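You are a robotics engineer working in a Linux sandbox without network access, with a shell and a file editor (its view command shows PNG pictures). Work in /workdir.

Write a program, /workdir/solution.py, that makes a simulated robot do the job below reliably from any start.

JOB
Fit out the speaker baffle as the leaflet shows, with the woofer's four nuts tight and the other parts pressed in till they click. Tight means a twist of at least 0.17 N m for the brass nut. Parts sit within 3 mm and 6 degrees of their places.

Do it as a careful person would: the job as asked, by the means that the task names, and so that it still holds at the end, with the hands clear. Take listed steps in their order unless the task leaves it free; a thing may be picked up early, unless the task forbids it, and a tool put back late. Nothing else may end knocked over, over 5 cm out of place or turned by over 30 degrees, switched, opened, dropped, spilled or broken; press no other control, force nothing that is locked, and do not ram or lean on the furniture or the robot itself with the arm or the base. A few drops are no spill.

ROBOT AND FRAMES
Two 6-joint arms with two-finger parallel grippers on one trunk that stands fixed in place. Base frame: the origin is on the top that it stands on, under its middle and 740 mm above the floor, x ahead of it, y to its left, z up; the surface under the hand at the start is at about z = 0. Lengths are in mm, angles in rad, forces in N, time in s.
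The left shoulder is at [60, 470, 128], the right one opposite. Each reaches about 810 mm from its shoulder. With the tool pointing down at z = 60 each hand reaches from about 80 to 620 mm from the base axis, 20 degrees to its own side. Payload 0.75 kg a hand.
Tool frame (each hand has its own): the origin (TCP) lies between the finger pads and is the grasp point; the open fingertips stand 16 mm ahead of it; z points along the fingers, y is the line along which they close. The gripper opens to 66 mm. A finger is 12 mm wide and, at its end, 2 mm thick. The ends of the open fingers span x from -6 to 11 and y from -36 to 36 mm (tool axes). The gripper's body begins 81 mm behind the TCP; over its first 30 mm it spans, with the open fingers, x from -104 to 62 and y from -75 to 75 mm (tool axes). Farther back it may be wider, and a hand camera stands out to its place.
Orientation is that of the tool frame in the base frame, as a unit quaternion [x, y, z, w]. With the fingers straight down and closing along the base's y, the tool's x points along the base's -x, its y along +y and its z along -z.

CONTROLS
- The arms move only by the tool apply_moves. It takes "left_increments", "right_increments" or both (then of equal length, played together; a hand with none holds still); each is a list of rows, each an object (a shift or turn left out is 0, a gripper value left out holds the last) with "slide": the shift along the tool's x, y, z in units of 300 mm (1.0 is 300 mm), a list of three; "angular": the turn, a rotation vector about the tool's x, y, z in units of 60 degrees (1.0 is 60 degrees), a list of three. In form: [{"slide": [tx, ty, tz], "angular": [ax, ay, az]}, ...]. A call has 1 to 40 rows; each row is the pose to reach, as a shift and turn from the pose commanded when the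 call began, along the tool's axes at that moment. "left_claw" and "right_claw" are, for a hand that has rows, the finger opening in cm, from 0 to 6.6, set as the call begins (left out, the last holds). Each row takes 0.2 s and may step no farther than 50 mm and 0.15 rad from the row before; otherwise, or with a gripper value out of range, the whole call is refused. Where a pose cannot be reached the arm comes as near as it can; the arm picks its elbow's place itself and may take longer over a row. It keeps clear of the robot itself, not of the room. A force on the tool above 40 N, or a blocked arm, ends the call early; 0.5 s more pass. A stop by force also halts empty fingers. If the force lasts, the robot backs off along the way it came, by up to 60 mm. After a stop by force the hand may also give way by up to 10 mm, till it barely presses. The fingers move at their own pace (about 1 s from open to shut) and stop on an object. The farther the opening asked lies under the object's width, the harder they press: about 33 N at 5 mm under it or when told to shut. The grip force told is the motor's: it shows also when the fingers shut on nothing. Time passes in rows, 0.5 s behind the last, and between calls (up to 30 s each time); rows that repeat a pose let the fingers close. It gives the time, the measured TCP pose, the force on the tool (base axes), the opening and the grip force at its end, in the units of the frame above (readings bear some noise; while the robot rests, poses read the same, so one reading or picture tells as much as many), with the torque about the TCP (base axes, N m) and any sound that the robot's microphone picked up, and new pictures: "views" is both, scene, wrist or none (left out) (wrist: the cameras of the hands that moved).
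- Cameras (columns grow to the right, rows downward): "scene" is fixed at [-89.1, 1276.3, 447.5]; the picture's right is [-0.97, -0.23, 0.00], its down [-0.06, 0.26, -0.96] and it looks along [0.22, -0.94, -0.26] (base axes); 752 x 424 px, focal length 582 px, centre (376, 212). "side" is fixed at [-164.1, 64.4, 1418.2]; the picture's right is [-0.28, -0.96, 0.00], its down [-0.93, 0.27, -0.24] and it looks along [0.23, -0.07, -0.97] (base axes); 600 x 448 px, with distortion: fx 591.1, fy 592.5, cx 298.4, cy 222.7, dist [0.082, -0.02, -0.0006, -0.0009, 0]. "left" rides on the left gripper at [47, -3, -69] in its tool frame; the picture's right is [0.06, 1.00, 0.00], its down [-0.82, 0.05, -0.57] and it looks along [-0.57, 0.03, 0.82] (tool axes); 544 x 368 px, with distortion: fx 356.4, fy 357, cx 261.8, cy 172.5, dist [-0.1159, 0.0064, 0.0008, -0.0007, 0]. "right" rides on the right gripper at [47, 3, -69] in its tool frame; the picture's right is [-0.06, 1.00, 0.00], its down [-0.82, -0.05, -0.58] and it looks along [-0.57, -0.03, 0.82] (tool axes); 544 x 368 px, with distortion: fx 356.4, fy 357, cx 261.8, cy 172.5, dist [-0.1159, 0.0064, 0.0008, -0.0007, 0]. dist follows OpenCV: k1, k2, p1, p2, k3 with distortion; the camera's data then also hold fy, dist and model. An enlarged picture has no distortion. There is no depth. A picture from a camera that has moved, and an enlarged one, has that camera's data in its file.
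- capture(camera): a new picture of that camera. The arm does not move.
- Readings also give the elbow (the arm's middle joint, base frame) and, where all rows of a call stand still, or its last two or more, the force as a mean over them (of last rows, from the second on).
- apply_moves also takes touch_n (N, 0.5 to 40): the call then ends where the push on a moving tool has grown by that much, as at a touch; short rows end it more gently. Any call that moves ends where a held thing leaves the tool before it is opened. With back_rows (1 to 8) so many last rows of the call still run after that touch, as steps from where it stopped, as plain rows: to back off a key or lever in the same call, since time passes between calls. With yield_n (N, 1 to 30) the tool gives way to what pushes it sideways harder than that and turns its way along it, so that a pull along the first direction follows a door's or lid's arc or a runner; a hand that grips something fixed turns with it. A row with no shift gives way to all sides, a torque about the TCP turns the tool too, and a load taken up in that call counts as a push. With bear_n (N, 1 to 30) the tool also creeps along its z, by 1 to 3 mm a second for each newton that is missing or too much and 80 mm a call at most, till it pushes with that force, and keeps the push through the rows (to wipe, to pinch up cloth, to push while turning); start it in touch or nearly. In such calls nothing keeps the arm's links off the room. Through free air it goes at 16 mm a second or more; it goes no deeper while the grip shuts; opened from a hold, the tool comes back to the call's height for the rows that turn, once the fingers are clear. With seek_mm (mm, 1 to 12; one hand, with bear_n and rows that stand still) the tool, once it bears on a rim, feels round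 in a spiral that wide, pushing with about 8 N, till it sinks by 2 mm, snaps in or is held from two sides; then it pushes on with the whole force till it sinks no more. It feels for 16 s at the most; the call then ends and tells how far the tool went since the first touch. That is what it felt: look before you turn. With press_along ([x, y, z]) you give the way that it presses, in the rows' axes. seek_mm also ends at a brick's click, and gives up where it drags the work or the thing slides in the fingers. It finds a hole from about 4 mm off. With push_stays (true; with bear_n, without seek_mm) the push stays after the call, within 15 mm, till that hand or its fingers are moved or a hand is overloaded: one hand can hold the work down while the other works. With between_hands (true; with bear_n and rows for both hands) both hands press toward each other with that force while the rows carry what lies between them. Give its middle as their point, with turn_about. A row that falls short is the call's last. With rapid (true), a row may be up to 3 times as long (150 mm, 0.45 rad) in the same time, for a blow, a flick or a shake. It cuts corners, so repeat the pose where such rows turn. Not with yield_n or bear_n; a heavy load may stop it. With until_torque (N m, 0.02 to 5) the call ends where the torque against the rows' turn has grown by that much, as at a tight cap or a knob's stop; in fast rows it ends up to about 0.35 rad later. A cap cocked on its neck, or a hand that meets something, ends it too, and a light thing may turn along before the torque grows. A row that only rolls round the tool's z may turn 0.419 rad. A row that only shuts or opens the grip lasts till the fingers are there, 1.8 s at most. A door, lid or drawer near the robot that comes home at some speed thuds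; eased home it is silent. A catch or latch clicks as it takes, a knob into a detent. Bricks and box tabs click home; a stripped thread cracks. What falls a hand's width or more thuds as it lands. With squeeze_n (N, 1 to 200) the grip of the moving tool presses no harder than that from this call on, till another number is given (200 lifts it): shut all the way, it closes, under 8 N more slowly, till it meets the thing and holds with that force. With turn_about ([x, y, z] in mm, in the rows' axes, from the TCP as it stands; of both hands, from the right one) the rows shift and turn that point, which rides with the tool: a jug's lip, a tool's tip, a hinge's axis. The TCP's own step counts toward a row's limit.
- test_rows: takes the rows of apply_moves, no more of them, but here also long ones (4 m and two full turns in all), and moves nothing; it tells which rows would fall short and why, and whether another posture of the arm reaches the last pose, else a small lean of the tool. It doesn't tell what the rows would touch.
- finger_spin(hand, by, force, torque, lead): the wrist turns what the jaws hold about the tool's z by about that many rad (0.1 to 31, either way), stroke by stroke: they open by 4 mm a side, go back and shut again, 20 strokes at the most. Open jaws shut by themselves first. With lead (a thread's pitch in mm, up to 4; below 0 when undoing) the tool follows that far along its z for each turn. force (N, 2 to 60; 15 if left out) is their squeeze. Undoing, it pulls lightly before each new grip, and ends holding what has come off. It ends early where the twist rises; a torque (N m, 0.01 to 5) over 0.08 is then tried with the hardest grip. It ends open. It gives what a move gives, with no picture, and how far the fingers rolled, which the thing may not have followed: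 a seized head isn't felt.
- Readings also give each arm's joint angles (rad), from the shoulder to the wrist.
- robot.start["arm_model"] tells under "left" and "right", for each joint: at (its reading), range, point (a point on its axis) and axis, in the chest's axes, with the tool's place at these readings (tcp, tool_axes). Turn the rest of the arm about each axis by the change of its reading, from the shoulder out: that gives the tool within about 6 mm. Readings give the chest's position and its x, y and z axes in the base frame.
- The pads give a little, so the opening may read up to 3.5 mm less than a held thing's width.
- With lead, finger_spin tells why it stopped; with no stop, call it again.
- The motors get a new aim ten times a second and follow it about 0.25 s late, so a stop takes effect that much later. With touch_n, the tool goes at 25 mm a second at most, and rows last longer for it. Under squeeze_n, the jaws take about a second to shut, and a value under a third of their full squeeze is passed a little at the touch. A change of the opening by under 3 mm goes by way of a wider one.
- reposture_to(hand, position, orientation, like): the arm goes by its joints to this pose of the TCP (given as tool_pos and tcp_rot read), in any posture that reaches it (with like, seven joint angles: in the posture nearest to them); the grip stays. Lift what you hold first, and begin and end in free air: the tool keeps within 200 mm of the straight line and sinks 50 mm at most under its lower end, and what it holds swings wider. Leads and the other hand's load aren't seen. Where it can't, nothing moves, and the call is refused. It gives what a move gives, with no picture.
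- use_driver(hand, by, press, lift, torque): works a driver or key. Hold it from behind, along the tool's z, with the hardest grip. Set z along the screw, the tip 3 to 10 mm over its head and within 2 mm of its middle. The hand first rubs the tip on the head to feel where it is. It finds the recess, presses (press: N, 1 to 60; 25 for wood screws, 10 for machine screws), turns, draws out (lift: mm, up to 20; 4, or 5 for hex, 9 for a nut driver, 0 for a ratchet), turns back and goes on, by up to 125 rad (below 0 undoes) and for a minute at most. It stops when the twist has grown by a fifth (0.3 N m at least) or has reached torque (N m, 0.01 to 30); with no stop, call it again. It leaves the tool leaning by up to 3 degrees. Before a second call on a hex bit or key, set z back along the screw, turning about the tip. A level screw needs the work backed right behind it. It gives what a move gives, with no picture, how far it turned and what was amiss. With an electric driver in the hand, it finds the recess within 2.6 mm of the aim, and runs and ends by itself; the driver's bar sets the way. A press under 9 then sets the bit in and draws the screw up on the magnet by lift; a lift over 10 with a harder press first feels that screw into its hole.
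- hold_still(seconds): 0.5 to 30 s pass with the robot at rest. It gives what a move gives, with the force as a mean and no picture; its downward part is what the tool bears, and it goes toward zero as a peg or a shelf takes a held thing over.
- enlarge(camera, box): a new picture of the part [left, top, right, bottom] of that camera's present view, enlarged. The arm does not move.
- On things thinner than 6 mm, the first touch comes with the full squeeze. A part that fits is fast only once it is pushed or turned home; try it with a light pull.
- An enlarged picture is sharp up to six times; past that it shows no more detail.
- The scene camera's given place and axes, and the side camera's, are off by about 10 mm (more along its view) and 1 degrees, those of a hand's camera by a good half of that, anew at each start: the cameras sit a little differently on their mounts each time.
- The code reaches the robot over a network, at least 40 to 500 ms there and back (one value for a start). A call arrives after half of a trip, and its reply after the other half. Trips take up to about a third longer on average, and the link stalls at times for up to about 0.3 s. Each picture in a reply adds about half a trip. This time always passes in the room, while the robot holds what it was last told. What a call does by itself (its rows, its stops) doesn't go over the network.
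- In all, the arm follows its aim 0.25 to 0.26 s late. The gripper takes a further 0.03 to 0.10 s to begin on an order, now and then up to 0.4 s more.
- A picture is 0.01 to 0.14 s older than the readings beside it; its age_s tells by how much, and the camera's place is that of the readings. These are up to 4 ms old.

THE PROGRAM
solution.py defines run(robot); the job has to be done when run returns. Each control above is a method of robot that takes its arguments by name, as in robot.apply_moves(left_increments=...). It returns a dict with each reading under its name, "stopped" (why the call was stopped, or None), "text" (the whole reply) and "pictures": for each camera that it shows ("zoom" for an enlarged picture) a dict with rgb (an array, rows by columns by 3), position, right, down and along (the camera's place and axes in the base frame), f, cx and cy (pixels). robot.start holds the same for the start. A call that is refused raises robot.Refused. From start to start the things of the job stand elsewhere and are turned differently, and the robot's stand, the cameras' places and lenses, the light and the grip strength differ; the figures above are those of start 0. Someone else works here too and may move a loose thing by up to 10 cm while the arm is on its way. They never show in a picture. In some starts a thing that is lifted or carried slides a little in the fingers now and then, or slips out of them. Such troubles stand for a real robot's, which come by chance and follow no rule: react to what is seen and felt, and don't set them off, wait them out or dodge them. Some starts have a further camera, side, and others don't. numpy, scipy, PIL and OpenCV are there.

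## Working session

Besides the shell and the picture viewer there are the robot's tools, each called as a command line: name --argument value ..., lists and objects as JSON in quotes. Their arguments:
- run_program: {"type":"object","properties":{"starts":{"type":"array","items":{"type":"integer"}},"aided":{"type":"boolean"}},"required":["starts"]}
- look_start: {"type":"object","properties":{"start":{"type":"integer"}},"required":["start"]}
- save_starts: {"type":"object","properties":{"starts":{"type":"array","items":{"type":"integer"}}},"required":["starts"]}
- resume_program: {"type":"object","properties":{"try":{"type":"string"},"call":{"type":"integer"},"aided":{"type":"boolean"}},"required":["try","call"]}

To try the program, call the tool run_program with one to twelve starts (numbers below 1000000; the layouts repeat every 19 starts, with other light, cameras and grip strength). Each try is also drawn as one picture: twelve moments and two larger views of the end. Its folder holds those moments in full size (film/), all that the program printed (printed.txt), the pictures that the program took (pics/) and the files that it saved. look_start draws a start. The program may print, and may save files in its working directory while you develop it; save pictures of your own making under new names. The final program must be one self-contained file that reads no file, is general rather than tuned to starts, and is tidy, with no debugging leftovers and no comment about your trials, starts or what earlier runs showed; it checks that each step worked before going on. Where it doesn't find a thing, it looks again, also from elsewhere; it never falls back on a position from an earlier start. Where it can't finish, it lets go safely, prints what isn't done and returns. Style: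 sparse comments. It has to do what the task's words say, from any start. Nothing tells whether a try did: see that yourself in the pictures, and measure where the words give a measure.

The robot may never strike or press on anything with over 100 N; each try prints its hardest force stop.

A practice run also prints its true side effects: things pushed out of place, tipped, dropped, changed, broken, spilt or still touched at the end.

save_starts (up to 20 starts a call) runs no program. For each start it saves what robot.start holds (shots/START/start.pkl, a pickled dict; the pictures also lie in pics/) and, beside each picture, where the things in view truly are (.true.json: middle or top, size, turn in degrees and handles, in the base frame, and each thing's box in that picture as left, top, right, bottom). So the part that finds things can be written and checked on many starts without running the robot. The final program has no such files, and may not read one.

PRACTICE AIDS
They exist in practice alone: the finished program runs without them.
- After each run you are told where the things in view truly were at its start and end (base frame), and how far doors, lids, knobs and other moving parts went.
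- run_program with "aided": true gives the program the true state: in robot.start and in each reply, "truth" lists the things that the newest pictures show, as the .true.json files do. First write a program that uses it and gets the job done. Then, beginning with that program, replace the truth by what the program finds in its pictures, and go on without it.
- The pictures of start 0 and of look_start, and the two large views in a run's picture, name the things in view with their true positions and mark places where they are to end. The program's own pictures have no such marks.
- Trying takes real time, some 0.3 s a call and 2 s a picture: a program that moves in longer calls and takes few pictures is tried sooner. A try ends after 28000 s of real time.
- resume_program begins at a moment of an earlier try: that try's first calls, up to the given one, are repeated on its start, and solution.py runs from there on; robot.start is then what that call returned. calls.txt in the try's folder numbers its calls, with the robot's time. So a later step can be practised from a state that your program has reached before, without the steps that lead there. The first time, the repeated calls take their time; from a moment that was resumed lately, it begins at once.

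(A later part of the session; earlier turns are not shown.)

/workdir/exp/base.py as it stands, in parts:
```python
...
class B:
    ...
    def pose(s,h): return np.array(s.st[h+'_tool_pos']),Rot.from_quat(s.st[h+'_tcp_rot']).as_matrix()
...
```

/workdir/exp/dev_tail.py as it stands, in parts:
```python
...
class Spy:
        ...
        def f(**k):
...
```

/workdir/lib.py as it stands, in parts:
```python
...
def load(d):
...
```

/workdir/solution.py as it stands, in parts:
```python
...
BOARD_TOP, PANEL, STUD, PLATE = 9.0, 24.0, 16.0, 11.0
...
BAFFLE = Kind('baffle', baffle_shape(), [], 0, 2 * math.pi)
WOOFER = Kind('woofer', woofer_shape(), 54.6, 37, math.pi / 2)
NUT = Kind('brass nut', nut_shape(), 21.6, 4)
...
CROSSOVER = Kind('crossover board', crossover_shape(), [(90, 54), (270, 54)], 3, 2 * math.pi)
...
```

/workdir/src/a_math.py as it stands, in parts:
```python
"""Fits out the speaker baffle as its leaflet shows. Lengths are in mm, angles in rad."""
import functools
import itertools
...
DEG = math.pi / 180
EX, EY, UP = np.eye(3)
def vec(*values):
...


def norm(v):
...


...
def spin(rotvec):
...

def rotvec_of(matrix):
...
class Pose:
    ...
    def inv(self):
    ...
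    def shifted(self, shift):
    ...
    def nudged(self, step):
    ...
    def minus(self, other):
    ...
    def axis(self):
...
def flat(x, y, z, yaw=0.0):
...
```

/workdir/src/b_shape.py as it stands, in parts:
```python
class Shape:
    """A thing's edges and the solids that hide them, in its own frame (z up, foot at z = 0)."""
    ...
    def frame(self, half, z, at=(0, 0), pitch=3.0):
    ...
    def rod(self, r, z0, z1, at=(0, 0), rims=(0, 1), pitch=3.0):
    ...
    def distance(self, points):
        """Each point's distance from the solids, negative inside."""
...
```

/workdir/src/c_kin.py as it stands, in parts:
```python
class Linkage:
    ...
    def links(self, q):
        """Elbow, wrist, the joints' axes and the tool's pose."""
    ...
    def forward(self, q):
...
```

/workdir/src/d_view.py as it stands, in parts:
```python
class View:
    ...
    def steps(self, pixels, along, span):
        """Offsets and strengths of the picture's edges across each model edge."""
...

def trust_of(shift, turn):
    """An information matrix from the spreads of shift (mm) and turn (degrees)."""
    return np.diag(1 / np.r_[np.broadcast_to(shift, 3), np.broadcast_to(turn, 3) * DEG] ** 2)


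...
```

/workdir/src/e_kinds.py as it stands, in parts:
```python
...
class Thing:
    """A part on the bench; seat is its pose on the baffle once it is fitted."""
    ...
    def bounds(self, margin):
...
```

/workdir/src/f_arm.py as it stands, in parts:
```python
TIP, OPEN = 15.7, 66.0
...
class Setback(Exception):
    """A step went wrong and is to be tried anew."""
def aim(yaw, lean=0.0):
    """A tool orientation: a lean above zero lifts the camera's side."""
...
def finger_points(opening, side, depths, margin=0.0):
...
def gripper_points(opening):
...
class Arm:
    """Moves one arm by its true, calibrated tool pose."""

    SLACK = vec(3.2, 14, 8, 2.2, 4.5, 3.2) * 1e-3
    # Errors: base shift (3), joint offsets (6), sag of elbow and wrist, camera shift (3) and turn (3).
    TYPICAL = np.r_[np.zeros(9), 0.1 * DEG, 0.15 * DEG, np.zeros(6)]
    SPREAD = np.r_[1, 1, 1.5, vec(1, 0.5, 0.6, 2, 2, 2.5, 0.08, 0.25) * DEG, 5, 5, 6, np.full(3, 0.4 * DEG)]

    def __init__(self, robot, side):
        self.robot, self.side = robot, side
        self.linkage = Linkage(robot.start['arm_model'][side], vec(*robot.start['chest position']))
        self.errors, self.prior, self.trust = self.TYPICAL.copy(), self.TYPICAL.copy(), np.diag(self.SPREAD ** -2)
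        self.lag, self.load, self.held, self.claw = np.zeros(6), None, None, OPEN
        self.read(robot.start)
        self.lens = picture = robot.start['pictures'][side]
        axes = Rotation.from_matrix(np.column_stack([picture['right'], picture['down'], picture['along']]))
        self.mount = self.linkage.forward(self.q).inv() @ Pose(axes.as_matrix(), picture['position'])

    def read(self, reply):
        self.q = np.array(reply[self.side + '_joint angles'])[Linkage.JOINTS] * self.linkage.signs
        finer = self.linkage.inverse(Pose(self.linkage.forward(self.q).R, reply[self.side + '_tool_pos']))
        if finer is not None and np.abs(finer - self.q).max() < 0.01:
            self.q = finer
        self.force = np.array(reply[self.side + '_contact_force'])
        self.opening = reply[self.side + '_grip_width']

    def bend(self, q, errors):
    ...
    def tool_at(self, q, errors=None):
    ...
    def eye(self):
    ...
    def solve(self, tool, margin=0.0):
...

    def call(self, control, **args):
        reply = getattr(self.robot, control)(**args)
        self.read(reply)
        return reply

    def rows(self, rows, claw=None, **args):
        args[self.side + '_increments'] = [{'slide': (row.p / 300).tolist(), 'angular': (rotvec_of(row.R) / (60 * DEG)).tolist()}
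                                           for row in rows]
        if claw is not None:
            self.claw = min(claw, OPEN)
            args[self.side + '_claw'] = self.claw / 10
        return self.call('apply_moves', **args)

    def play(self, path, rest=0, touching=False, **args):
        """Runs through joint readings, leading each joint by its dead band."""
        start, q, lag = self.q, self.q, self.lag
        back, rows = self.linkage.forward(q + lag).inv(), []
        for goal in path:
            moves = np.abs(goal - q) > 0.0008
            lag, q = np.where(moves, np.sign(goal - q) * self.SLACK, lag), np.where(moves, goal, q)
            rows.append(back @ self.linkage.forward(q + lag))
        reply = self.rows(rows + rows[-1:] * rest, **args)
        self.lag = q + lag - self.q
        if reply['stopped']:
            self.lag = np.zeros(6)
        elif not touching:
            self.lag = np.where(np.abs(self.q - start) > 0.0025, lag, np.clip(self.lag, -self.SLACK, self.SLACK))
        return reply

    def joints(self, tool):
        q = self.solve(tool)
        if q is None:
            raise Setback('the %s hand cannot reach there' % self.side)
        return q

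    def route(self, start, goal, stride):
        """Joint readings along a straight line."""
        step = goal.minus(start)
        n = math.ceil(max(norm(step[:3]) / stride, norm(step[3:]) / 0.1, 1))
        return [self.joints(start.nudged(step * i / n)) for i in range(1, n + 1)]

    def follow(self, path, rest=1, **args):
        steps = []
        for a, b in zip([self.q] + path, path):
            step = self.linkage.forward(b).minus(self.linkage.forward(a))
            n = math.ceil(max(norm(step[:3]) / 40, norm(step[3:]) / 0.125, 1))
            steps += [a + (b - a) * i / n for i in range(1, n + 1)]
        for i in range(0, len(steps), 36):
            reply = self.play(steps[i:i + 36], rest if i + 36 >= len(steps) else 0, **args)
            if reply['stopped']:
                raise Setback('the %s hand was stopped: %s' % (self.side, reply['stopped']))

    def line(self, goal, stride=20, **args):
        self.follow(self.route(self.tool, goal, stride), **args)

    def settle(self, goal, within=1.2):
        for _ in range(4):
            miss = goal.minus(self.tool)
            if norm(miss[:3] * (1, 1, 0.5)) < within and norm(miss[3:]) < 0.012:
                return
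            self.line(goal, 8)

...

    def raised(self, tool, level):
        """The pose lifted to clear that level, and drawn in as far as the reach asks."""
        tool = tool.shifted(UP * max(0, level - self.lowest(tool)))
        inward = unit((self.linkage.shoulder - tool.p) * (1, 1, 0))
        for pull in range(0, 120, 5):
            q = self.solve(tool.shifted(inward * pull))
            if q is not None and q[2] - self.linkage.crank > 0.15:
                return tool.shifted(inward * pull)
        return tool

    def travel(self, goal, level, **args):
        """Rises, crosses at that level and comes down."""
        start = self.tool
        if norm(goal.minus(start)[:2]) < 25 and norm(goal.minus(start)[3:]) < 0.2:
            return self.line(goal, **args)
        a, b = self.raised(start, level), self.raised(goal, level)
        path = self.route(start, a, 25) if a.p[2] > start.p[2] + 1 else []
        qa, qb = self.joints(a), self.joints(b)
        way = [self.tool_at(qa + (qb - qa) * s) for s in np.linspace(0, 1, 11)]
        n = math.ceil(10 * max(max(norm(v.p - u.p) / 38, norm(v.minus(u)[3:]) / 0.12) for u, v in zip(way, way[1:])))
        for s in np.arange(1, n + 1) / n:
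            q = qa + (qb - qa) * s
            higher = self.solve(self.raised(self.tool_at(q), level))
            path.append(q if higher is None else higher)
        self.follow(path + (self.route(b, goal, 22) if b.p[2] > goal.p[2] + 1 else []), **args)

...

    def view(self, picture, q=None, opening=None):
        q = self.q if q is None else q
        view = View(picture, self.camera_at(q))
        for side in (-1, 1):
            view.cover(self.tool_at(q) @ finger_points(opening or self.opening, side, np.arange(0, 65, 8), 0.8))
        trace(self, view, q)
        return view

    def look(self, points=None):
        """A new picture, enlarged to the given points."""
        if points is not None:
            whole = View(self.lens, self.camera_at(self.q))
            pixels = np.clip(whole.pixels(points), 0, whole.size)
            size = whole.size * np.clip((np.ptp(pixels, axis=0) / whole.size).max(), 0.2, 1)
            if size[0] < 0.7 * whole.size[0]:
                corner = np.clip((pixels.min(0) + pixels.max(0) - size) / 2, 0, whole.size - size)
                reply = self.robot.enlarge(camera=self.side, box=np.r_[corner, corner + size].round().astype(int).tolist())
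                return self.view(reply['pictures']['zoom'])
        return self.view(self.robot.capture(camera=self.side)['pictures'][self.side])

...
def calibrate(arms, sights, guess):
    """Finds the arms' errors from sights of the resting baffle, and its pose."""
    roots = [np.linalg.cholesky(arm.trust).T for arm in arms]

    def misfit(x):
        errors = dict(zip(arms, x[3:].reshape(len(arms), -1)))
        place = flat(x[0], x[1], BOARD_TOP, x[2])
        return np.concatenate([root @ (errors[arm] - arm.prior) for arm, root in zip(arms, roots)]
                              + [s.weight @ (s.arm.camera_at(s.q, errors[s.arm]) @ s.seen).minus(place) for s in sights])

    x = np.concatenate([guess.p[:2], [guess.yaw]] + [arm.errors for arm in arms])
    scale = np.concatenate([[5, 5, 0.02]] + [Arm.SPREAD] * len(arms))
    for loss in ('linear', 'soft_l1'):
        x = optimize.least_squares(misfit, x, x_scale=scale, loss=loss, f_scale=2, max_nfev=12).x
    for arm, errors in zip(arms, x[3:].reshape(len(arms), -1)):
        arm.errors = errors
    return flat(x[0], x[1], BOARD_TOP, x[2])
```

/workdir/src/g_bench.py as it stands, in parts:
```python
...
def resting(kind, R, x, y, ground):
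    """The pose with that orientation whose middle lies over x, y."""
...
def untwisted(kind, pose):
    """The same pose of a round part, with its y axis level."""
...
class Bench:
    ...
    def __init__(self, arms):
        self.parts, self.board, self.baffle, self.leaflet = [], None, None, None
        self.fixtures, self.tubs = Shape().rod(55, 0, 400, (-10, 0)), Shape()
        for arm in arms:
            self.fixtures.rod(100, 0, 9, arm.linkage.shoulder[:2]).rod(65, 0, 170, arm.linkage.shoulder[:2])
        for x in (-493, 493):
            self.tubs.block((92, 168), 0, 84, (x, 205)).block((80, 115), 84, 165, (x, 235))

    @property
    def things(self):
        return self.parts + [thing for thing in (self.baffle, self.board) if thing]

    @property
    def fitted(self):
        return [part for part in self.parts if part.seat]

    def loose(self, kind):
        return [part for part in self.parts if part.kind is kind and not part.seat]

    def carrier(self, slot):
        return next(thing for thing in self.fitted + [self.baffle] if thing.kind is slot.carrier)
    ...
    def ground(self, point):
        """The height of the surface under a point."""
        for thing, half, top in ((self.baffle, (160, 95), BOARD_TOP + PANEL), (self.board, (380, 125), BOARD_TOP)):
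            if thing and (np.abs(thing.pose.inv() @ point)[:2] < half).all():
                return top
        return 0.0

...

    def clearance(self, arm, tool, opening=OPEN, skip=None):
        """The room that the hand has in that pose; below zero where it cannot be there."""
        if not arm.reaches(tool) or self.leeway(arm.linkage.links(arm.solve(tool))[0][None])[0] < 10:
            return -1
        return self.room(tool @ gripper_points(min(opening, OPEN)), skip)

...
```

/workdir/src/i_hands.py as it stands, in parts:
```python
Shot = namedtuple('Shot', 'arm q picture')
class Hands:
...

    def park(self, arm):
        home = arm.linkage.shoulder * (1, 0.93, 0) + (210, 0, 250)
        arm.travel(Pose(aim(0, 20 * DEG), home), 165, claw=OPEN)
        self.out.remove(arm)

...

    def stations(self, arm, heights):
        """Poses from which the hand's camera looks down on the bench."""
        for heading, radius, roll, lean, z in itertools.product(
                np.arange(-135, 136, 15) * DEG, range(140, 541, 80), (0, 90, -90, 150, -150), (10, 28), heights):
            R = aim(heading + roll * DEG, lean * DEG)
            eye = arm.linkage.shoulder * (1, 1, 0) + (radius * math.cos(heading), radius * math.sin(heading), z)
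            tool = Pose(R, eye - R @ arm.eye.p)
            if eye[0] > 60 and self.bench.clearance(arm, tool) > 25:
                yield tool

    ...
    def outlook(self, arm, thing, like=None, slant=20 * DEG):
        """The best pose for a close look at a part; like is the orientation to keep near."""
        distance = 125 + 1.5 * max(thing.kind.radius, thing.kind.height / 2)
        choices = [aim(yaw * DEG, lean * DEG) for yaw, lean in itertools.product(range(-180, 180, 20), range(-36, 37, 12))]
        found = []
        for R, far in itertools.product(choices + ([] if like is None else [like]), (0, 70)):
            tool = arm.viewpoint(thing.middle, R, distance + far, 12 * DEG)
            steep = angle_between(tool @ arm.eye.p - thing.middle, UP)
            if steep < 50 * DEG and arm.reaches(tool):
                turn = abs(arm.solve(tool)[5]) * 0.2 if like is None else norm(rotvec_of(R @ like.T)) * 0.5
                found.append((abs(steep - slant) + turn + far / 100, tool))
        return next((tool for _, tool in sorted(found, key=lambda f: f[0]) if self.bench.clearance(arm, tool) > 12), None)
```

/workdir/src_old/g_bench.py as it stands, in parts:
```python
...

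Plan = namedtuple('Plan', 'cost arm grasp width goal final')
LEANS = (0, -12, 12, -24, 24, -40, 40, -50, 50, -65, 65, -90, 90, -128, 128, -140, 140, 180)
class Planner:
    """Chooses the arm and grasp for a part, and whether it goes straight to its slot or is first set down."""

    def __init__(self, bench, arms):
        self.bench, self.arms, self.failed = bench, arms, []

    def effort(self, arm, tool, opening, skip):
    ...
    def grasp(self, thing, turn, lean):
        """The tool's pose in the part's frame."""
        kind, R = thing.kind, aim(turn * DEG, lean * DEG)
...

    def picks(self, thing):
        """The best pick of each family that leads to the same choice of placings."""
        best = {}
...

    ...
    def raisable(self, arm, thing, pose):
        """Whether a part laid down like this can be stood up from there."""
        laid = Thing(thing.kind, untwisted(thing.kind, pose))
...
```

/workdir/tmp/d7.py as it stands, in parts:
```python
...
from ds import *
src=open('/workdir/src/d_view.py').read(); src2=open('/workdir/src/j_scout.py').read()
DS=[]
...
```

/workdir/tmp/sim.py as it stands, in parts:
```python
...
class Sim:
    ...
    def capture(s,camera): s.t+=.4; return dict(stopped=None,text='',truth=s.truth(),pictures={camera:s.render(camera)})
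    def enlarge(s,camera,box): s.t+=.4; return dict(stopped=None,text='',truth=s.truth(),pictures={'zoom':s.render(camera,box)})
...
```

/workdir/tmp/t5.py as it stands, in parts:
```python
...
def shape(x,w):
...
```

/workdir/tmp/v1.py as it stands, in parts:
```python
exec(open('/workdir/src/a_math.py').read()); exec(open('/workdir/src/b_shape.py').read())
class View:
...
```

```bash
cd /workdir && cp -r src /tmp/src_bak1 && python3 - <<'E'
s=open('src/f_arm.py').read()
s=s.replace("""    SLACK = vec(3.2, 14, 8, 2.2, 4.5, 3.2) * 1e-3
""","""    SLACK = vec(3.2, 14, 8, 2.2, 4.5, 3.2) * 1e-3
    STIFFNESS = vec(100, 130, 150, 30, 40, 10) * 1e3
""")
s=s.replace("self.lag, self.load, self.held, self.claw = np.zeros(6), None, None, OPEN","self.lag, self.load, self.held, self.clicks = np.zeros(6), None, None, 0")
s=s.replace("""        self.force = np.array(reply[self.side + '_contact_force'])
""","")
a=s.index("    def call(self, control"); b=s.index("    def joints(self, tool):")
s=s[:a]+'''    def call(self, control, **args):
        try:
            reply = getattr(self.robot, control)(**args)
        except self.robot.Refused as refusal:
            raise Setback(str(refusal)) from None
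        heard = reply.get('heard') or ''
        self.clicks += heard.count('snap') - heard.count('pop')
        return reply

    def rows(self, poses, claw=None, turn=0.145, **args):
        """Moves through poses given from the commanded one, in steps that the robot takes."""
        rows = []
        for a, b in zip([Pose()] + poses, poses):
            step = b.minus(a)
            n = math.ceil(max(norm(step[:3]) / 48, norm(step[3:]) / turn, 1))
            rows += [a.nudged(step * i / n) for i in range(1, n + 1)]
        args[self.side + '_increments'] = [{'slide': (row.p / 300).tolist(), 'angular': (rotvec_of(row.R) / (60 * DEG)).tolist()}
                                           for row in rows]
        if claw is not None:
            args[self.side + '_claw'] = min(claw, OPEN) / 10
        reply = self.call('apply_moves', **args)
        self.read(reply)
        return reply

    def command(self, aims, **args):
        """Sends joint aims; lag is how far the last one lies beyond the readings."""
        back = self.linkage.forward(self.q + self.lag).inv()
        reply = self.rows([back @ self.linkage.forward(q) for q in aims], **args)
        self.lag = aims[-1] - self.q
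        if reply['stopped'] or 'out of reach' in reply['text'] or 'bear_n' in args:
            self.lag = np.zeros(6)
        return reply

    def play(self, path, rest=0, touching=False, **args):
        """Runs through joint readings, leading each joint by its dead band."""
        start, q, lag, aims = self.q, self.q, np.clip(self.lag, -self.SLACK, self.SLACK), []
        for goal in path:
            moves = np.abs(goal - q) > 0.0008
            lag, q = np.where(moves, np.sign(goal - q) * self.SLACK, lag), np.where(moves, goal, q)
            aims.append(q + lag)
        reply = self.command(aims + aims[-1:] * rest, **args)
        if reply['stopped']:
            raise Setback('the %s hand was stopped' % self.side)
        if 'out of reach' in reply['text']:
            if norm(self.tool.p - self.tool_at(q).p) > 4:
                raise Setback('the %s hand fell short' % self.side)
        elif not touching:
            self.lag = np.where(np.abs(self.q - start) > 0.0025, lag, np.clip(self.lag, -self.SLACK, self.SLACK))

'''+s[b:]
a=s.index("        for i in range(0, len(steps), 36):"); b=s.index("    def line(self")
s=s[:a]+'''        for i in range(0, len(steps), 32):
            self.play(steps[i:i + 32], rest if i + 32 >= len(steps) else 0, **args)

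'''+s[b:]
a=s.index("    def settle(self"); b=s.index("    def raised(self")
s=s[:a]+'''    def settle(self, goal, within=1.2, upright=0.5):
        """Corrects the pose till it is near the goal, and tells how near."""
        for tries_left in range(4, -1, -1):
            miss = goal.minus(self.tool)
            gap = norm(miss[:3] * (1, 1, upright))
            if not tries_left or (gap < within and norm(miss[3:]) < 0.012):
                return gap
            self.line(goal, 8)

    def bulk(self):
        """Points of the gripper and its load, in the tool's frame."""
        points = gripper_points(OPEN)
        return np.vstack([points, self.held @ self.load.kind.shape.points[::3]]) if self.load else points

    def lowest(self, tool):
        return (tool @ self.bulk())[:, 2].min()

'''+s[b:]
a=s.index("    def travel(self"); b=s.index("    def view(self")
s=s[:a]+'''    def crossing(self, goal, level):
        """Joint readings on the way up to that level, across, and down to the goal."""
        start = self.tool
        a, b = self.raised(start, level), self.raised(goal, level)
        qa, qb = self.joints(a), self.joints(b)
        way = [self.tool_at(qa + (qb - qa) * s) for s in np.linspace(0, 1, 11)]
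        n = math.ceil(10 * max(max(norm(v.p - u.p) / 38, norm(v.minus(u)[3:]) / 0.12, 0.1) for u, v in zip(way, way[1:])))
        across = []
        for s in np.arange(1, n + 1) / n:
            q = qa + (qb - qa) * s
            higher = self.solve(self.raised(self.tool_at(q), level))
            across.append(q if higher is None else higher)
        return (self.route(start, a, 25) if a.p[2] > start.p[2] + 1 else [], across,
                self.route(b, goal, 22) if b.p[2] > goal.p[2] + 1 else [])

    def roll(self, to, stride, wait, **args):
        """Turns the last joint alone; tells whether the call was stopped."""
        start = self.q + self.lag
        by = to - start[5]
        n = math.ceil(abs(by) / stride)
        reply = self.rows([Pose()] * wait + [Pose(spin(UP * by * i / n)) for i in range(1, n + 1)], turn=0.415, **args)
        self.lag = np.zeros(6) if reply['stopped'] else np.r_[start[:5], to] - self.q
        return reply['stopped'] or ''

    def push(self, force, **args):
        """Strains the joints so that the tool bears straight down with about that force."""
        elbow, wrist, axes, tool = self.linkage.links(self.q + self.bend(self.q, self.errors))
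        pivots = np.array([self.linkage.shoulder] * 2 + [elbow] + [wrist] * 3)
        strain = (np.cross(tool.p - pivots, -UP * force) * axes).sum(1) / self.STIFFNESS
        return self.command([self.q + strain + np.clip(strain * 2, -self.SLACK, self.SLACK)] * (3 if force else 1), **args)

    def feel_in(self):
        down = -UP @ self.linkage.forward(self.q).R
        self.command([self.q + self.lag] * 5, bear_n=9, seek_mm=4, press_along=down.tolist())

    def grip(self, opening):
        self.command([self.q + self.lag], claw=opening)

'''+s[b:]
s=s.replace("reply = self.robot.enlarge(camera=self.side,","reply = self.call('enlarge', camera=self.side,")
s=s.replace("return self.view(self.robot.capture(camera=self.side)['pictures'][self.side])","return self.view(self.picture())")
s=s.replace('''    def look(self, points=None):''','''    def picture(self):
        return self.call('capture', camera=self.side)['pictures'][self.side]

    def look(self, points=None):''')
s=s.replace('''"""Finds the arms' errors from sights of the resting baffle, and its pose."""''','''"""Finds the arms' errors from sights of the resting baffle; gives its pose and the mean misfit."""''')
s=s.replace("    return flat(x[0], x[1], BOARD_TOP, x[2])\n","    return flat(x[0], x[1], BOARD_TOP, x[2]), np.abs(misfit(x)).mean()\n")
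open('src/f_arm.py','w').write(s)

s=open('src/i_hands.py').read()
a=s.index("    def park(self"); b=s.index("    def stations(")
s=s[:a]+'''    def travel(self, arm, goal, **args):
        """Goes there at the lowest level that has room."""
        step = goal.minus(arm.tool)
        if norm(step[:2]) < 25 and norm(step[3:]) < 0.2:
            return arm.line(goal, rest=2, **args)
        best, path = -math.inf, None
        for level in range(85 if self.bench.parts else 165, 246, 40):
            with contextlib.suppress(Setback):
                up, across, down = arm.crossing(goal, level)
                room = min(self.bench.room(arm.tool_at(q) @ arm.bulk(), arm.load) for q in across)
                if room > best + 2:
                    best, path = room, up + across + down
            if best > 14:
                break
        if best < 0:
            raise Setback('the %s hand has no way there' % arm.side)
        arm.follow(path, rest=2, **args)

    def park(self, arm):
        self.travel(arm, Pose(aim(0, 20 * DEG), arm.linkage.shoulder * (1, 0.93, 0) + (210, 0, 250)), claw=OPEN)
        self.out.remove(arm)

    def go(self, arm, goal, **args):
        for other in [other for other in self.out if other is not arm]:
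            self.park(other)
        self.out = [arm]
        self.travel(arm, goal, **args)

    def shoot(self, arm, tools):
        """Takes a picture from each pose, the nearest first."""
        tools, shots = list(tools), []
        while tools:
            tool = min(tools, key=lambda tool: np.abs((arm.solve(tool) - arm.q) * (1.5, 1, 1, 1, 1, 1)).max())
            tools.remove(tool)
            with contextlib.suppress(Setback):
                self.go(arm, tool, claw=OPEN)
                shots.append(Shot(arm, arm.q, arm.picture()))
        return shots

'''+s[b:]
s=s.replace("distance = 125 + 1.5 * max(thing.kind.radius, thing.kind.height / 2)","distance = 125 + 1.5 * thing.kind.size")
s=s.replace("        return next((tool for _, tool in sorted(found, key=lambda f: f[0]) if self.bench.clearance(arm, tool) > 12), None)",
"""        tools = (tool for _, tool in sorted(found, key=lambda f: f[0]))
        return next((tool for tool in tools if self.bench.clearance(arm, tool) > 12 and self.bench.pinch(tool) < -8), None)""")
open('src/i_hands.py','w').write(s)

s=open('src/a_math.py').read()
s=s.replace("import functools","import contextlib\nimport functools")
open('src/a_math.py','w').write(s)

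s=open('src/g_bench.py').read()
s=s.replace("self.fixtures, self.tubs = Shape().rod(55, 0, 400, (-10, 0)), Shape()","self.fixtures, self.guards, self.tubs = Shape().rod(55, 0, 400, (-10, 0)), Shape(), Shape()")
s=s.replace("""arm.linkage.shoulder[:2])
        for x in""","""arm.linkage.shoulder[:2])
            self.guards.rod(116, -50, 85, arm.linkage.shoulder[:2])
        for x in""")
s=s.replace('''    def clearance(self, arm''','''    def pinch(self, tool):
        """How far the gripper reaches into the space that the robot keeps free around its bases."""
        return -self.guards.distance(tool @ gripper_points(OPEN)).min()

    def clearance(self, arm''')
s=s.replace('''    def loose(self, kind):''','''    @property
    def assembly(self):
        return BAFFLE.alone + [(part.kind.shape, part.seat) for part in self.fitted if part.kind is not NUT]

    def loose(self, kind):''')
s=s.replace('''        for thing, half, top in ((self.baffle, (160, 95), BOARD_TOP + PANEL), (self.board, (380, 125), BOARD_TOP)):
            if thing and (np.abs(thing.pose.inv() @ point)[:2] < half).all():
                return top
        return 0.0''','''        plates = [(part, BOARD_TOP + PANEL) for part in self.fitted if part.kind in (WOOFER, CROSSOVER)]
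        for thing, foot in plates + [(self.baffle, BOARD_TOP), (self.board, 0.0)]:
            box = thing.kind.shape.blocks[0]
            if (np.abs(thing.pose.inv() @ point)[:2] < box[3:5]).all():
                return foot + box[5]
        return 0.0''')
open('src/g_bench.py','w').write(s)

s=open('src/d_view.py').read()
s=s.replace('''def trust_of(shift, turn):
    """An information matrix from the spreads of shift (mm) and turn (degrees)."""
    return np.diag(1 / np.r_[np.broadcast_to(shift, 3), np.broadcast_to(turn, 3) * DEG] ** 2)''','''def trust_of(shift, turn, axes=np.eye(3)):
    """An information matrix from the spreads of shift (mm) and turn (degrees) along these axes."""
    root = np.kron(np.eye(2), axes) / np.r_[np.broadcast_to(shift, 3), np.broadcast_to(turn, 3) * DEG]
    return root @ root.T''')
open('src/d_view.py','w').write(s)
E
cat > src/h_plan.py <<'E'


Pick = namedtuple('Pick', 'cost arm grasp width lean')
Plan = namedtuple('Plan', 'cost arm grasp width goal final')


class Planner:
    """Chooses the arm and grasp for a part, and whether it goes straight to its slot or is first set down."""

    LEANS = (0, -12, 12, -24, 24, -40, 40, -50, 50, -65, 65, -90, 90, -128, 128, -140, 140, 180)

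    def __init__(self, bench, arms):
        self.bench, self.arms, self.failed = bench, arms, []

    def effort(self, arm, tool, opening, skip):
        """How awkward that pose of the tool is."""
        if tool.axis[2] > -0.45 or (room := self.bench.clearance(arm, tool, opening, skip)) < 0.5:
            return math.inf
        pinch = self.bench.pinch(tool)
        if pinch > 14 or self.bench.clearance(arm, tool.shifted(UP * 15 - tool.axis * 35), opening, skip) < 0.5:
            return math.inf
        q, leeway = arm.solve(tool), self.bench.leeway(tool @ gripper_points(min(opening, OPEN))).min()
        repeats = sum(norm(tool.minus(other) * (1, 1, 1, 60, 60, 60)) < 25 for other in self.failed)
        return (3 / min(room, 8) + max(pinch, 0) / 3 + max(20 - leeway, 0) / 15 + 1.5 * repeats
                + 0.2 * abs(q[5]) + 0.3 * abs(q[3]) + 0.45 / (q[2] - arm.linkage.crank) ** 2)

    def grasp(self, part, turn, lean):
        """The tool's pose in the part's frame."""
        kind, R = part.kind, aim(turn * DEG, lean * DEG)
        if abs(lean) <= 24:
            bite = min(kind.height - kind.tips - abs(lean) * 0.1, 24) / 2
            return Pose(R, UP * (kind.tips + abs(lean) * 0.1 + bite) - R @ vec(2, 0, TIP - bite))
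        grasp = Pose(R, UP * (kind.height * 1.2 + kind.tips) / 2.2 - R @ vec(3, 0, TIP - min(kind.height * 0.35, 9)))
        lowest = (part.pose @ grasp @ finger_points(0, 1, [0]))[:, 2].min()
        return grasp.shifted(part.pose.R[2] * max(0, part.bounds(0)[:, 2].min() + 2 - lowest))

    def picks(self, part):
        """The best pick of each family that leads to the same choice of placings."""
        best = {}
        for (turn, width), lean in itertools.product(part.kind.grips, self.LEANS):
            grasp = self.grasp(part, turn, lean)
            tool = part.pose @ grasp
            if abs(tool.R[2, 1]) > (0.55 if abs(lean) <= 24 else 0.12) or (width == 12 and abs(lean) > 12):
                continue
            for arm in self.arms:
                cost = self.effort(arm, tool, width + 14, part) + min(abs(lean), 36) / 15 + (width == 40) + abs(tool.R[2, 1])
                family = arm, lean, round(turn % ((part.kind.period or DEG) / DEG))
                if cost < best.get(family, (math.inf,))[0]:
                    best[family] = Pick(cost, arm, grasp, width, lean)
        return sorted(best.values(), key=lambda pick: pick.cost)

    def placing(self, pick, part, goals, frame=None):
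        """The best of these goals for a part held so; they are final if they are given in a carrier's frame."""
        efforts = [self.effort(pick.arm, (frame or Pose()) @ goal @ pick.grasp, pick.width + 10, part) for goal in goals]
        return Plan(pick.cost + min(efforts), pick.arm, pick.grasp, pick.width, goals[np.argmin(efforts)], frame is not None)

    def fitting(self, pick, part, slot):
        turns = np.arange(0, 2 * math.pi - 0.01, part.kind.period or 15 * DEG)
        return self.placing(pick, part, [slot.place @ flat(0, 0, 0, turn) for turn in turns], self.bench.carrier(slot).pose)

    def direct(self, part, slot, picks):
        plans = [self.fitting(pick, part, slot) for pick in picks if abs(pick.lean) <= (12 if part.kind is NUT else 24)]
        return min((plan for plan in plans if plan.cost < math.inf), key=lambda plan: plan.cost, default=None)

    def plan(self, part, slot):
        picks = self.picks(part)
        direct = self.direct(part, slot, picks)
        if direct and direct.cost < 4.5:
            return direct
        ease = {arm: min(self.fitting(Pick(abs(lean) / 15, arm, self.grasp(part, turn, lean), width, lean), part, slot).cost
                         for turn, width in part.kind.grips[:2] for lean in ((0,) if part.kind is NUT else (0, -12, 12)))
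                for arm in self.arms}
        finisher = min(ease, key=ease.get)
        relay = self.relay(part, picks, finisher, self.bench.carrier(slot).pose @ slot.place.p)
        if direct and (not relay or direct.cost < relay.cost + ease[finisher]):
            return direct
        if not relay:
            raise Setback('there is no way to grasp the %s' % part.kind.name)
        return relay

    def relay(self, part, picks, finisher, target):
        """Stands the part up, or else lays it down, within reach of the arm that is to fit it."""
        kind = part.kind

        def span(arm, spot):
            return norm((spot - arm.linkage.shoulder)[:2])

        spots = [spot for spot in self.bench.spots(part) if 220 < span(finisher, spot) < 540]
        spots.sort(key=lambda spot: norm(spot - part.middle) + 0.7 * norm(spot - target) + 2 * max(0, spot[0] - target[0] + 60)
                   + 3 * max(0, span(finisher, spot) - 480))
        for standing in (True, False):
            plans = []
            for pick in [pick for pick in picks if (abs(pick.lean) <= 50) == standing][:4]:
                tipped = np.eye(3) if standing else spin(pick.grasp.R[:, 1] * -np.sign(pick.lean) * math.pi / 2)
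                for rank, spot in enumerate([spot for spot in spots if 200 < span(pick.arm, spot) < 550][:120:8]):
                    goals = [resting(kind, spin(UP * yaw) @ tipped, *spot) for yaw in np.arange(12) * 30 * DEG]
                    goals = [goal for goal in goals if standing or self.raisable(pick.arm, part, goal)]
                    if goals:
                        plan = self.placing(pick, part, goals)
                        plans.append(plan._replace(cost=plan.cost + 0.1 * rank))
                        if plan.cost < pick.cost + 1.4:
                            break
            if plans and min(plan.cost for plan in plans) < math.inf:
                return min(plans, key=lambda plan: plan.cost)
        return None

    def raisable(self, arm, part, pose):
        """Whether a part laid down like this can be stood up from there."""
        laid = Thing(part.kind, untwisted(part.kind, pose))
        tools = [(laid.pose @ self.grasp(laid, turn, -50), width) for turn, width in part.kind.grips]
        return any(abs(tool.R[2, 1]) < 0.12 and self.effort(arm, tool, width + 14, part) < 3.5 for tool, width in tools)

    def touch(self, part, grasp, opening, step):
        """The arm and pose for the tool that work best on a fitted part, turned about its axis by any number of steps."""
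        tools = [part.pose @ flat(0, 0, 0, turn) @ grasp for turn in np.arange(0, 2 * math.pi - 0.01, step)]
        choices = [(self.effort(arm, tool, opening, part), arm, tool) for arm in self.arms for tool in tools]
        cost, arm, tool = min(choices, key=lambda choice: choice[0])
        if cost == math.inf:
            raise Setback('the %s is out of reach' % part.kind.name)
        return arm, tool
E
cat src/j_scout.py | sed -n 48,200p
```

```text
        size, ridges, score = kind.size / self.CELL, cv2.GaussianBlur(mean[..., 3:], (0, 0), 0.6), 0
        for R in attitudes(kind):
            stencil = stencil_of(kind.rough, resting(kind, R, 0, 0, 0), vec(1, 2, 3000), UP * 22, round(size * 1.3) + 2, self.CELL)
            score = np.maximum(score, sum(cv2.filter2D(ridges[..., i], -1, stencil[..., i]) for i in (0, 1)) / -stencil[..., 2].sum())
        score *= np.clip(cv2.GaussianBlur(mean[..., :3] @ np.float32(kind.tint), (0, 0), size * 0.3) + 0.4, 0, 1) * self.allowed
        peaks = np.argwhere((score == cv2.dilate(score, np.ones((round(size + 5) | 1,) * 2))) & (score > 0.02))
        return sorted(((self.grid[y, x], score[y, x] * 0.15) for y, x in peaks), key=lambda lead: -lead[1])


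class Scout:
    """Finds the things on the bench with the hands' cameras."""

    FACE = np.array([(x, y, PANEL) for x in range(-150, 151, 20) for y in range(-85, 86, 17) if math.hypot(x + 82, y) > 56])
    PLAINEST_FIRST = (WOOFER, CROSSOVER, LARGE_COIL, SMALL_COIL, TWEETER, NUT, LARGE_CAPACITOR, RESISTOR, SMALL_CAPACITOR, PORT)

    def __init__(self, hands):
        self.hands, self.arms, self.bench, self.false_leads = hands, hands.arms, hands.bench, []

    def spot_baffle(self, view, near=None):
        """The baffle's pose as this view shows it, or None."""
        centre = (near @ (UP * PANEL)) if near else view.ground(view.centre - (0, 50), BOARD_TOP + PANEL)[0]
        yaws = near.yaw + np.arange(-9, 10, 3) * DEG if near else np.arange(0, 360, 4) * DEG
        poses = slide([view], BAFFLE, [flat(*centre[:2], BOARD_TOP, yaw) for yaw in yaws], centre, 120 if near else 260, 4)
        fits = [view.fit(BAFFLE.alone, pose, (16, 10, 6, 4, 3), trust_of(25, 4)) for pose in poses[:4]]
        fit = max(fits, key=merit)
        red, green, blue = view.colours(fit.pose @ self.FACE).T
        tan = (red - blue > 0.4) & (red > green) & (red - green < 0.55)
        return fit if fit.share > 0.55 and fit.count > 160 and tan.sum() > max(15, len(tan) / 2) else None

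    def find_baffle(self):
        shots = [Shot(arm, arm.q, arm.lens) for arm in self.arms]
        strip = np.array(list(itertools.product(range(160, 441, 20), range(-400, 401, 20), [BOARD_TOP + PANEL])))
        for heights in ((380, 330), (300,), ()):
            fits = [fit for arm, q, picture in shots if (fit := self.spot_baffle(arm.view(picture, q)))]
            if fits:
                pose = max(fits, key=merit).pose
                self.bench.baffle = Thing(BAFFLE, flat(*pose.p[:2], BOARD_TOP, pose.yaw))
                self.bench.lay_board(flat(*pose.p[:2], 0, -math.pi / 2))
                return
            if heights:
                shots = [shot for arm, tools in self.hands.coverage(strip, 1, heights).items() for shot in self.hands.shoot(arm, tools)]
        raise Setback('the baffle was not found')

    def place_of(self, thing, views, reach):
        """The pose of the board or the leaflet, from a guess."""
        poses = [thing.pose.nudged(vec(0, 0, 0, 0, 0, turn * DEG)) for turn in np.arange(-12, 12.1, 1.5)]
        pose = slide(views, thing.kind, poses, thing.pose.p + UP * 6, reach, 4)[0]
        others = [(BAFFLE.shape, self.bench.baffle.pose)]
        for spans in ((10, 6), (5, 4)):
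            fits = [view.fit(thing.kind.alone, pose, spans, trust_of((4, 4, 1), (0.1, 0.1, 0.5)), others) for view in views]
            pose = consensus(pose, fits, trust_of((5, 5, 0.001), (0.001, 0.001, 1)))
        log(thing.kind.name, pose.p, pose.yaw / DEG, sum(fit.share * fit.count for fit in fits) / sum(fit.count for fit in fits))
        return pose if sum((fit.share - 0.45) * fit.count for fit in fits) > 0 else thing.pose

    def match(self, views, kind, point):
        """The part of that kind that best explains the views near a point, and how well."""
        cage = point + COMPASS * (kind.size * 0.7 + 8)
        views = sorted(views, key=lambda view: norm((view.pose.p - point) * (1.6, 1.6, 1)) / (view.sees(view.pixels(cage)).mean() + 0.01) ** 2)
        views = [view for view in views[:3] if view.sees(view.pixels(cage)).mean() > 0.6]
        if not views:
            return None, 0
        poses = [resting(kind, R, *point[:2], self.bench.ground(point)) for R in attitudes(kind)]
        poses = slide(views, kind, poses, poses[0] @ (UP * kind.height / 2), 14 + kind.size / 2, 1.5 if kind.size < 40 else 2.5)
        best, others = (None, 0, -math.inf), self.bench.screens(point, [])
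        for pose in distinct(poses, 7):
            fits = [view.fit([(kind.rough, Pose())], pose, (6, 4, 3), trust_of(4, 4), others) for view in views]
            share = sum(fit.share * fit.count for fit in fits) / max(sum(fit.count for fit in fits), 1)
            if (total := sum(merit(fit) for fit in fits)) > best[2]:
                best = Thing(kind, consensus(pose, fits, trust_of((9, 9, 0.5), (0.3, 0.3, 5)))), share, total
        return best[:2]

    def recognise(self, view, part, reach):
        """The fit of a part near where it is thought to be, whichever way it lies."""
        kind, middle = part.kind, part.middle
        heights = np.array([self.bench.ground(middle + step * (kind.size + 6)) for step in COMPASS])
        turns = list(attitudes(kind, 2.5)) if kind.size < 40 else [spin(UP * (part.pose.yaw + turn * DEG)) for turn in range(-6, 7, 3)]
        families = [([resting(kind, R, *middle[:2], ground) for R in turns], 0.4, 1.0) for ground in set(heights)]
        if np.ptp(heights) and kind.size < 40:
            ledge = unit(np.cross(heights @ COMPASS, UP))
            families.append(([resting(kind, spin(ledge * lean * DEG) @ R, *middle[:2], heights.min())
                              for R in turns if R[2, 2] > 0.9 for lean in range(12, 37, 6)], 3, 0.9))
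        others, rated = self.bench.screens(middle, [part]), []
        for poses, play, odds in families:
            for pose in distinct(slide([view], kind, poses, middle, reach, max(0.8, kind.size / 40)), 10, 0.3 if odds == 1 else 0.08):
                fit = view.fit(kind.alone, pose, (12, 8, 5, 4), trust_of((6, 6, 0.7), (play, play, 8)), others)
                sunk = -BOARD.shape.distance(self.bench.board.pose.inv() @ fit.pose @ kind.shape.points).min()
                rated.append((merit(fit) * odds * (1 if pose.tilt < 1 else 0.85) * (1 if sunk < 3 else 0.5), fit))
        fit = max(rated, key=lambda r: r[0])[1]
        log(' recognise', kind.name, 'moved', Thing(kind, fit.pose).middle - middle, 'foot', fit.pose.p, 'tilt', fit.pose.tilt / DEG, fit.share, fit.count)
        draw(view, [(kind.alone, fit.pose, others)], 'see' + kind.name)
        return fit

    def missing(self):
        wanted = [slot.kind for slot in STEPS]
        for part in self.bench.parts:
            wanted.remove(part.kind)
        return wanted

    def identify(self, views, kinds, doubt=0.0):
        """Adds the parts of these kinds that the views show."""
        bench, mosaic = self.bench, Mosaic(views, self.bench)
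        for thing in bench.parts + [bench.baffle]:
            mosaic.hide(thing.pose @ thing.kind.shape.points)
        for kind in [kind for kind in self.PLAINEST_FIRST if kind in kinds]:
            found = []
            for point, score in mosaic.leads(kind)[:kinds.count(kind) + (2 if kind.size > 40 else 6 if kind is PORT else 4)]:
                part, share = self.match(views, kind, point)
                if part and share > 0.38:
                    x, y, _ = bench.board.pose.inv() @ part.middle
                    on_label = x < -290 and abs(y + 113) < 9
                    misled = sum(other is kind and norm(place - part.middle) < 20 for other, place in self.false_leads)
                    found.append((share + 1.5 * score - 0.2 * (on_label and kind is RESISTOR) - 0.25 * misled, part))
            log(' candidates', kind.name, [(round(m, 2), p.middle.round().tolist(), round(p.pose.tilt / DEG)) for m, p in sorted(found, key=lambda f: -f[0])][:kinds.count(kind) + 2])
            for rating, part in sorted(found, key=lambda f: -f[0]):
                apart = all(other.kind.shape.distance(other.pose.inv() @ part.middle[None])[0] > 3 for other in bench.things)
                if rating > 0.6 + doubt and apart and kind in self.missing():
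                    bench.parts.append(part)
                    mosaic.hide(part.pose @ kind.shape.points)

    def sweep(self, points, heights):
        poses = self.hands.coverage(points, 2, heights)
        arms = sorted(self.arms, key=lambda arm: arm not in self.hands.out)
        return [arm.view(picture, q) for arm in arms for _, q, picture in self.hands.shoot(arm, poses[arm])]

    def find_again(self, part):
        """Forgets a part that is not where it should be, and looks around that place."""
        self.bench.parts.remove(part)
        self.false_leads.append((part.kind, part.middle))
        area = self.bench.area(14)
        near = area[np.linalg.norm((area - part.middle)[:, :2], axis=1) < 125]
        if len(near) and (views := self.sweep(near, (300, 340))):
            self.identify(views, [part.kind], 0.1)

    def find_rest(self, heights):
        """Looks over the whole bench anew."""
        views = self.sweep(self.bench.area(20), heights)
        self.bench.parts = self.bench.fitted
        self.identify(views, self.missing())

    def survey(self):
        """Calibrates the arms on the baffle and finds the things."""
        self.find_baffle()
        baffle, shots, sights = self.bench.baffle, [], []
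        for arm, tools in self.hands.coverage(self.bench.area(20), 2, (380, 320)).items():
            own = self.hands.shoot(arm, tools + self.hands.circle(arm, baffle.pose @ vec(-10, 0, PANEL)))
            arm.find_fingers([shot.picture for shot in own] + [arm.lens])
            for _, q, picture in own:
                view = arm.view(picture, q)
                if view.sees(view.pixels(baffle.pose @ self.FACE)).mean() > 0.35 and (fit := self.spot_baffle(view, baffle.pose)):
                    sights.append(sight_of(arm, q, view, fit))
            shots += own
        log('sights', [s.arm.side[0] for s in sights], 'shots', [s.arm.side[0] for s in shots])
        baffle.pose = calibrate(self.arms, sights, baffle.pose)
```

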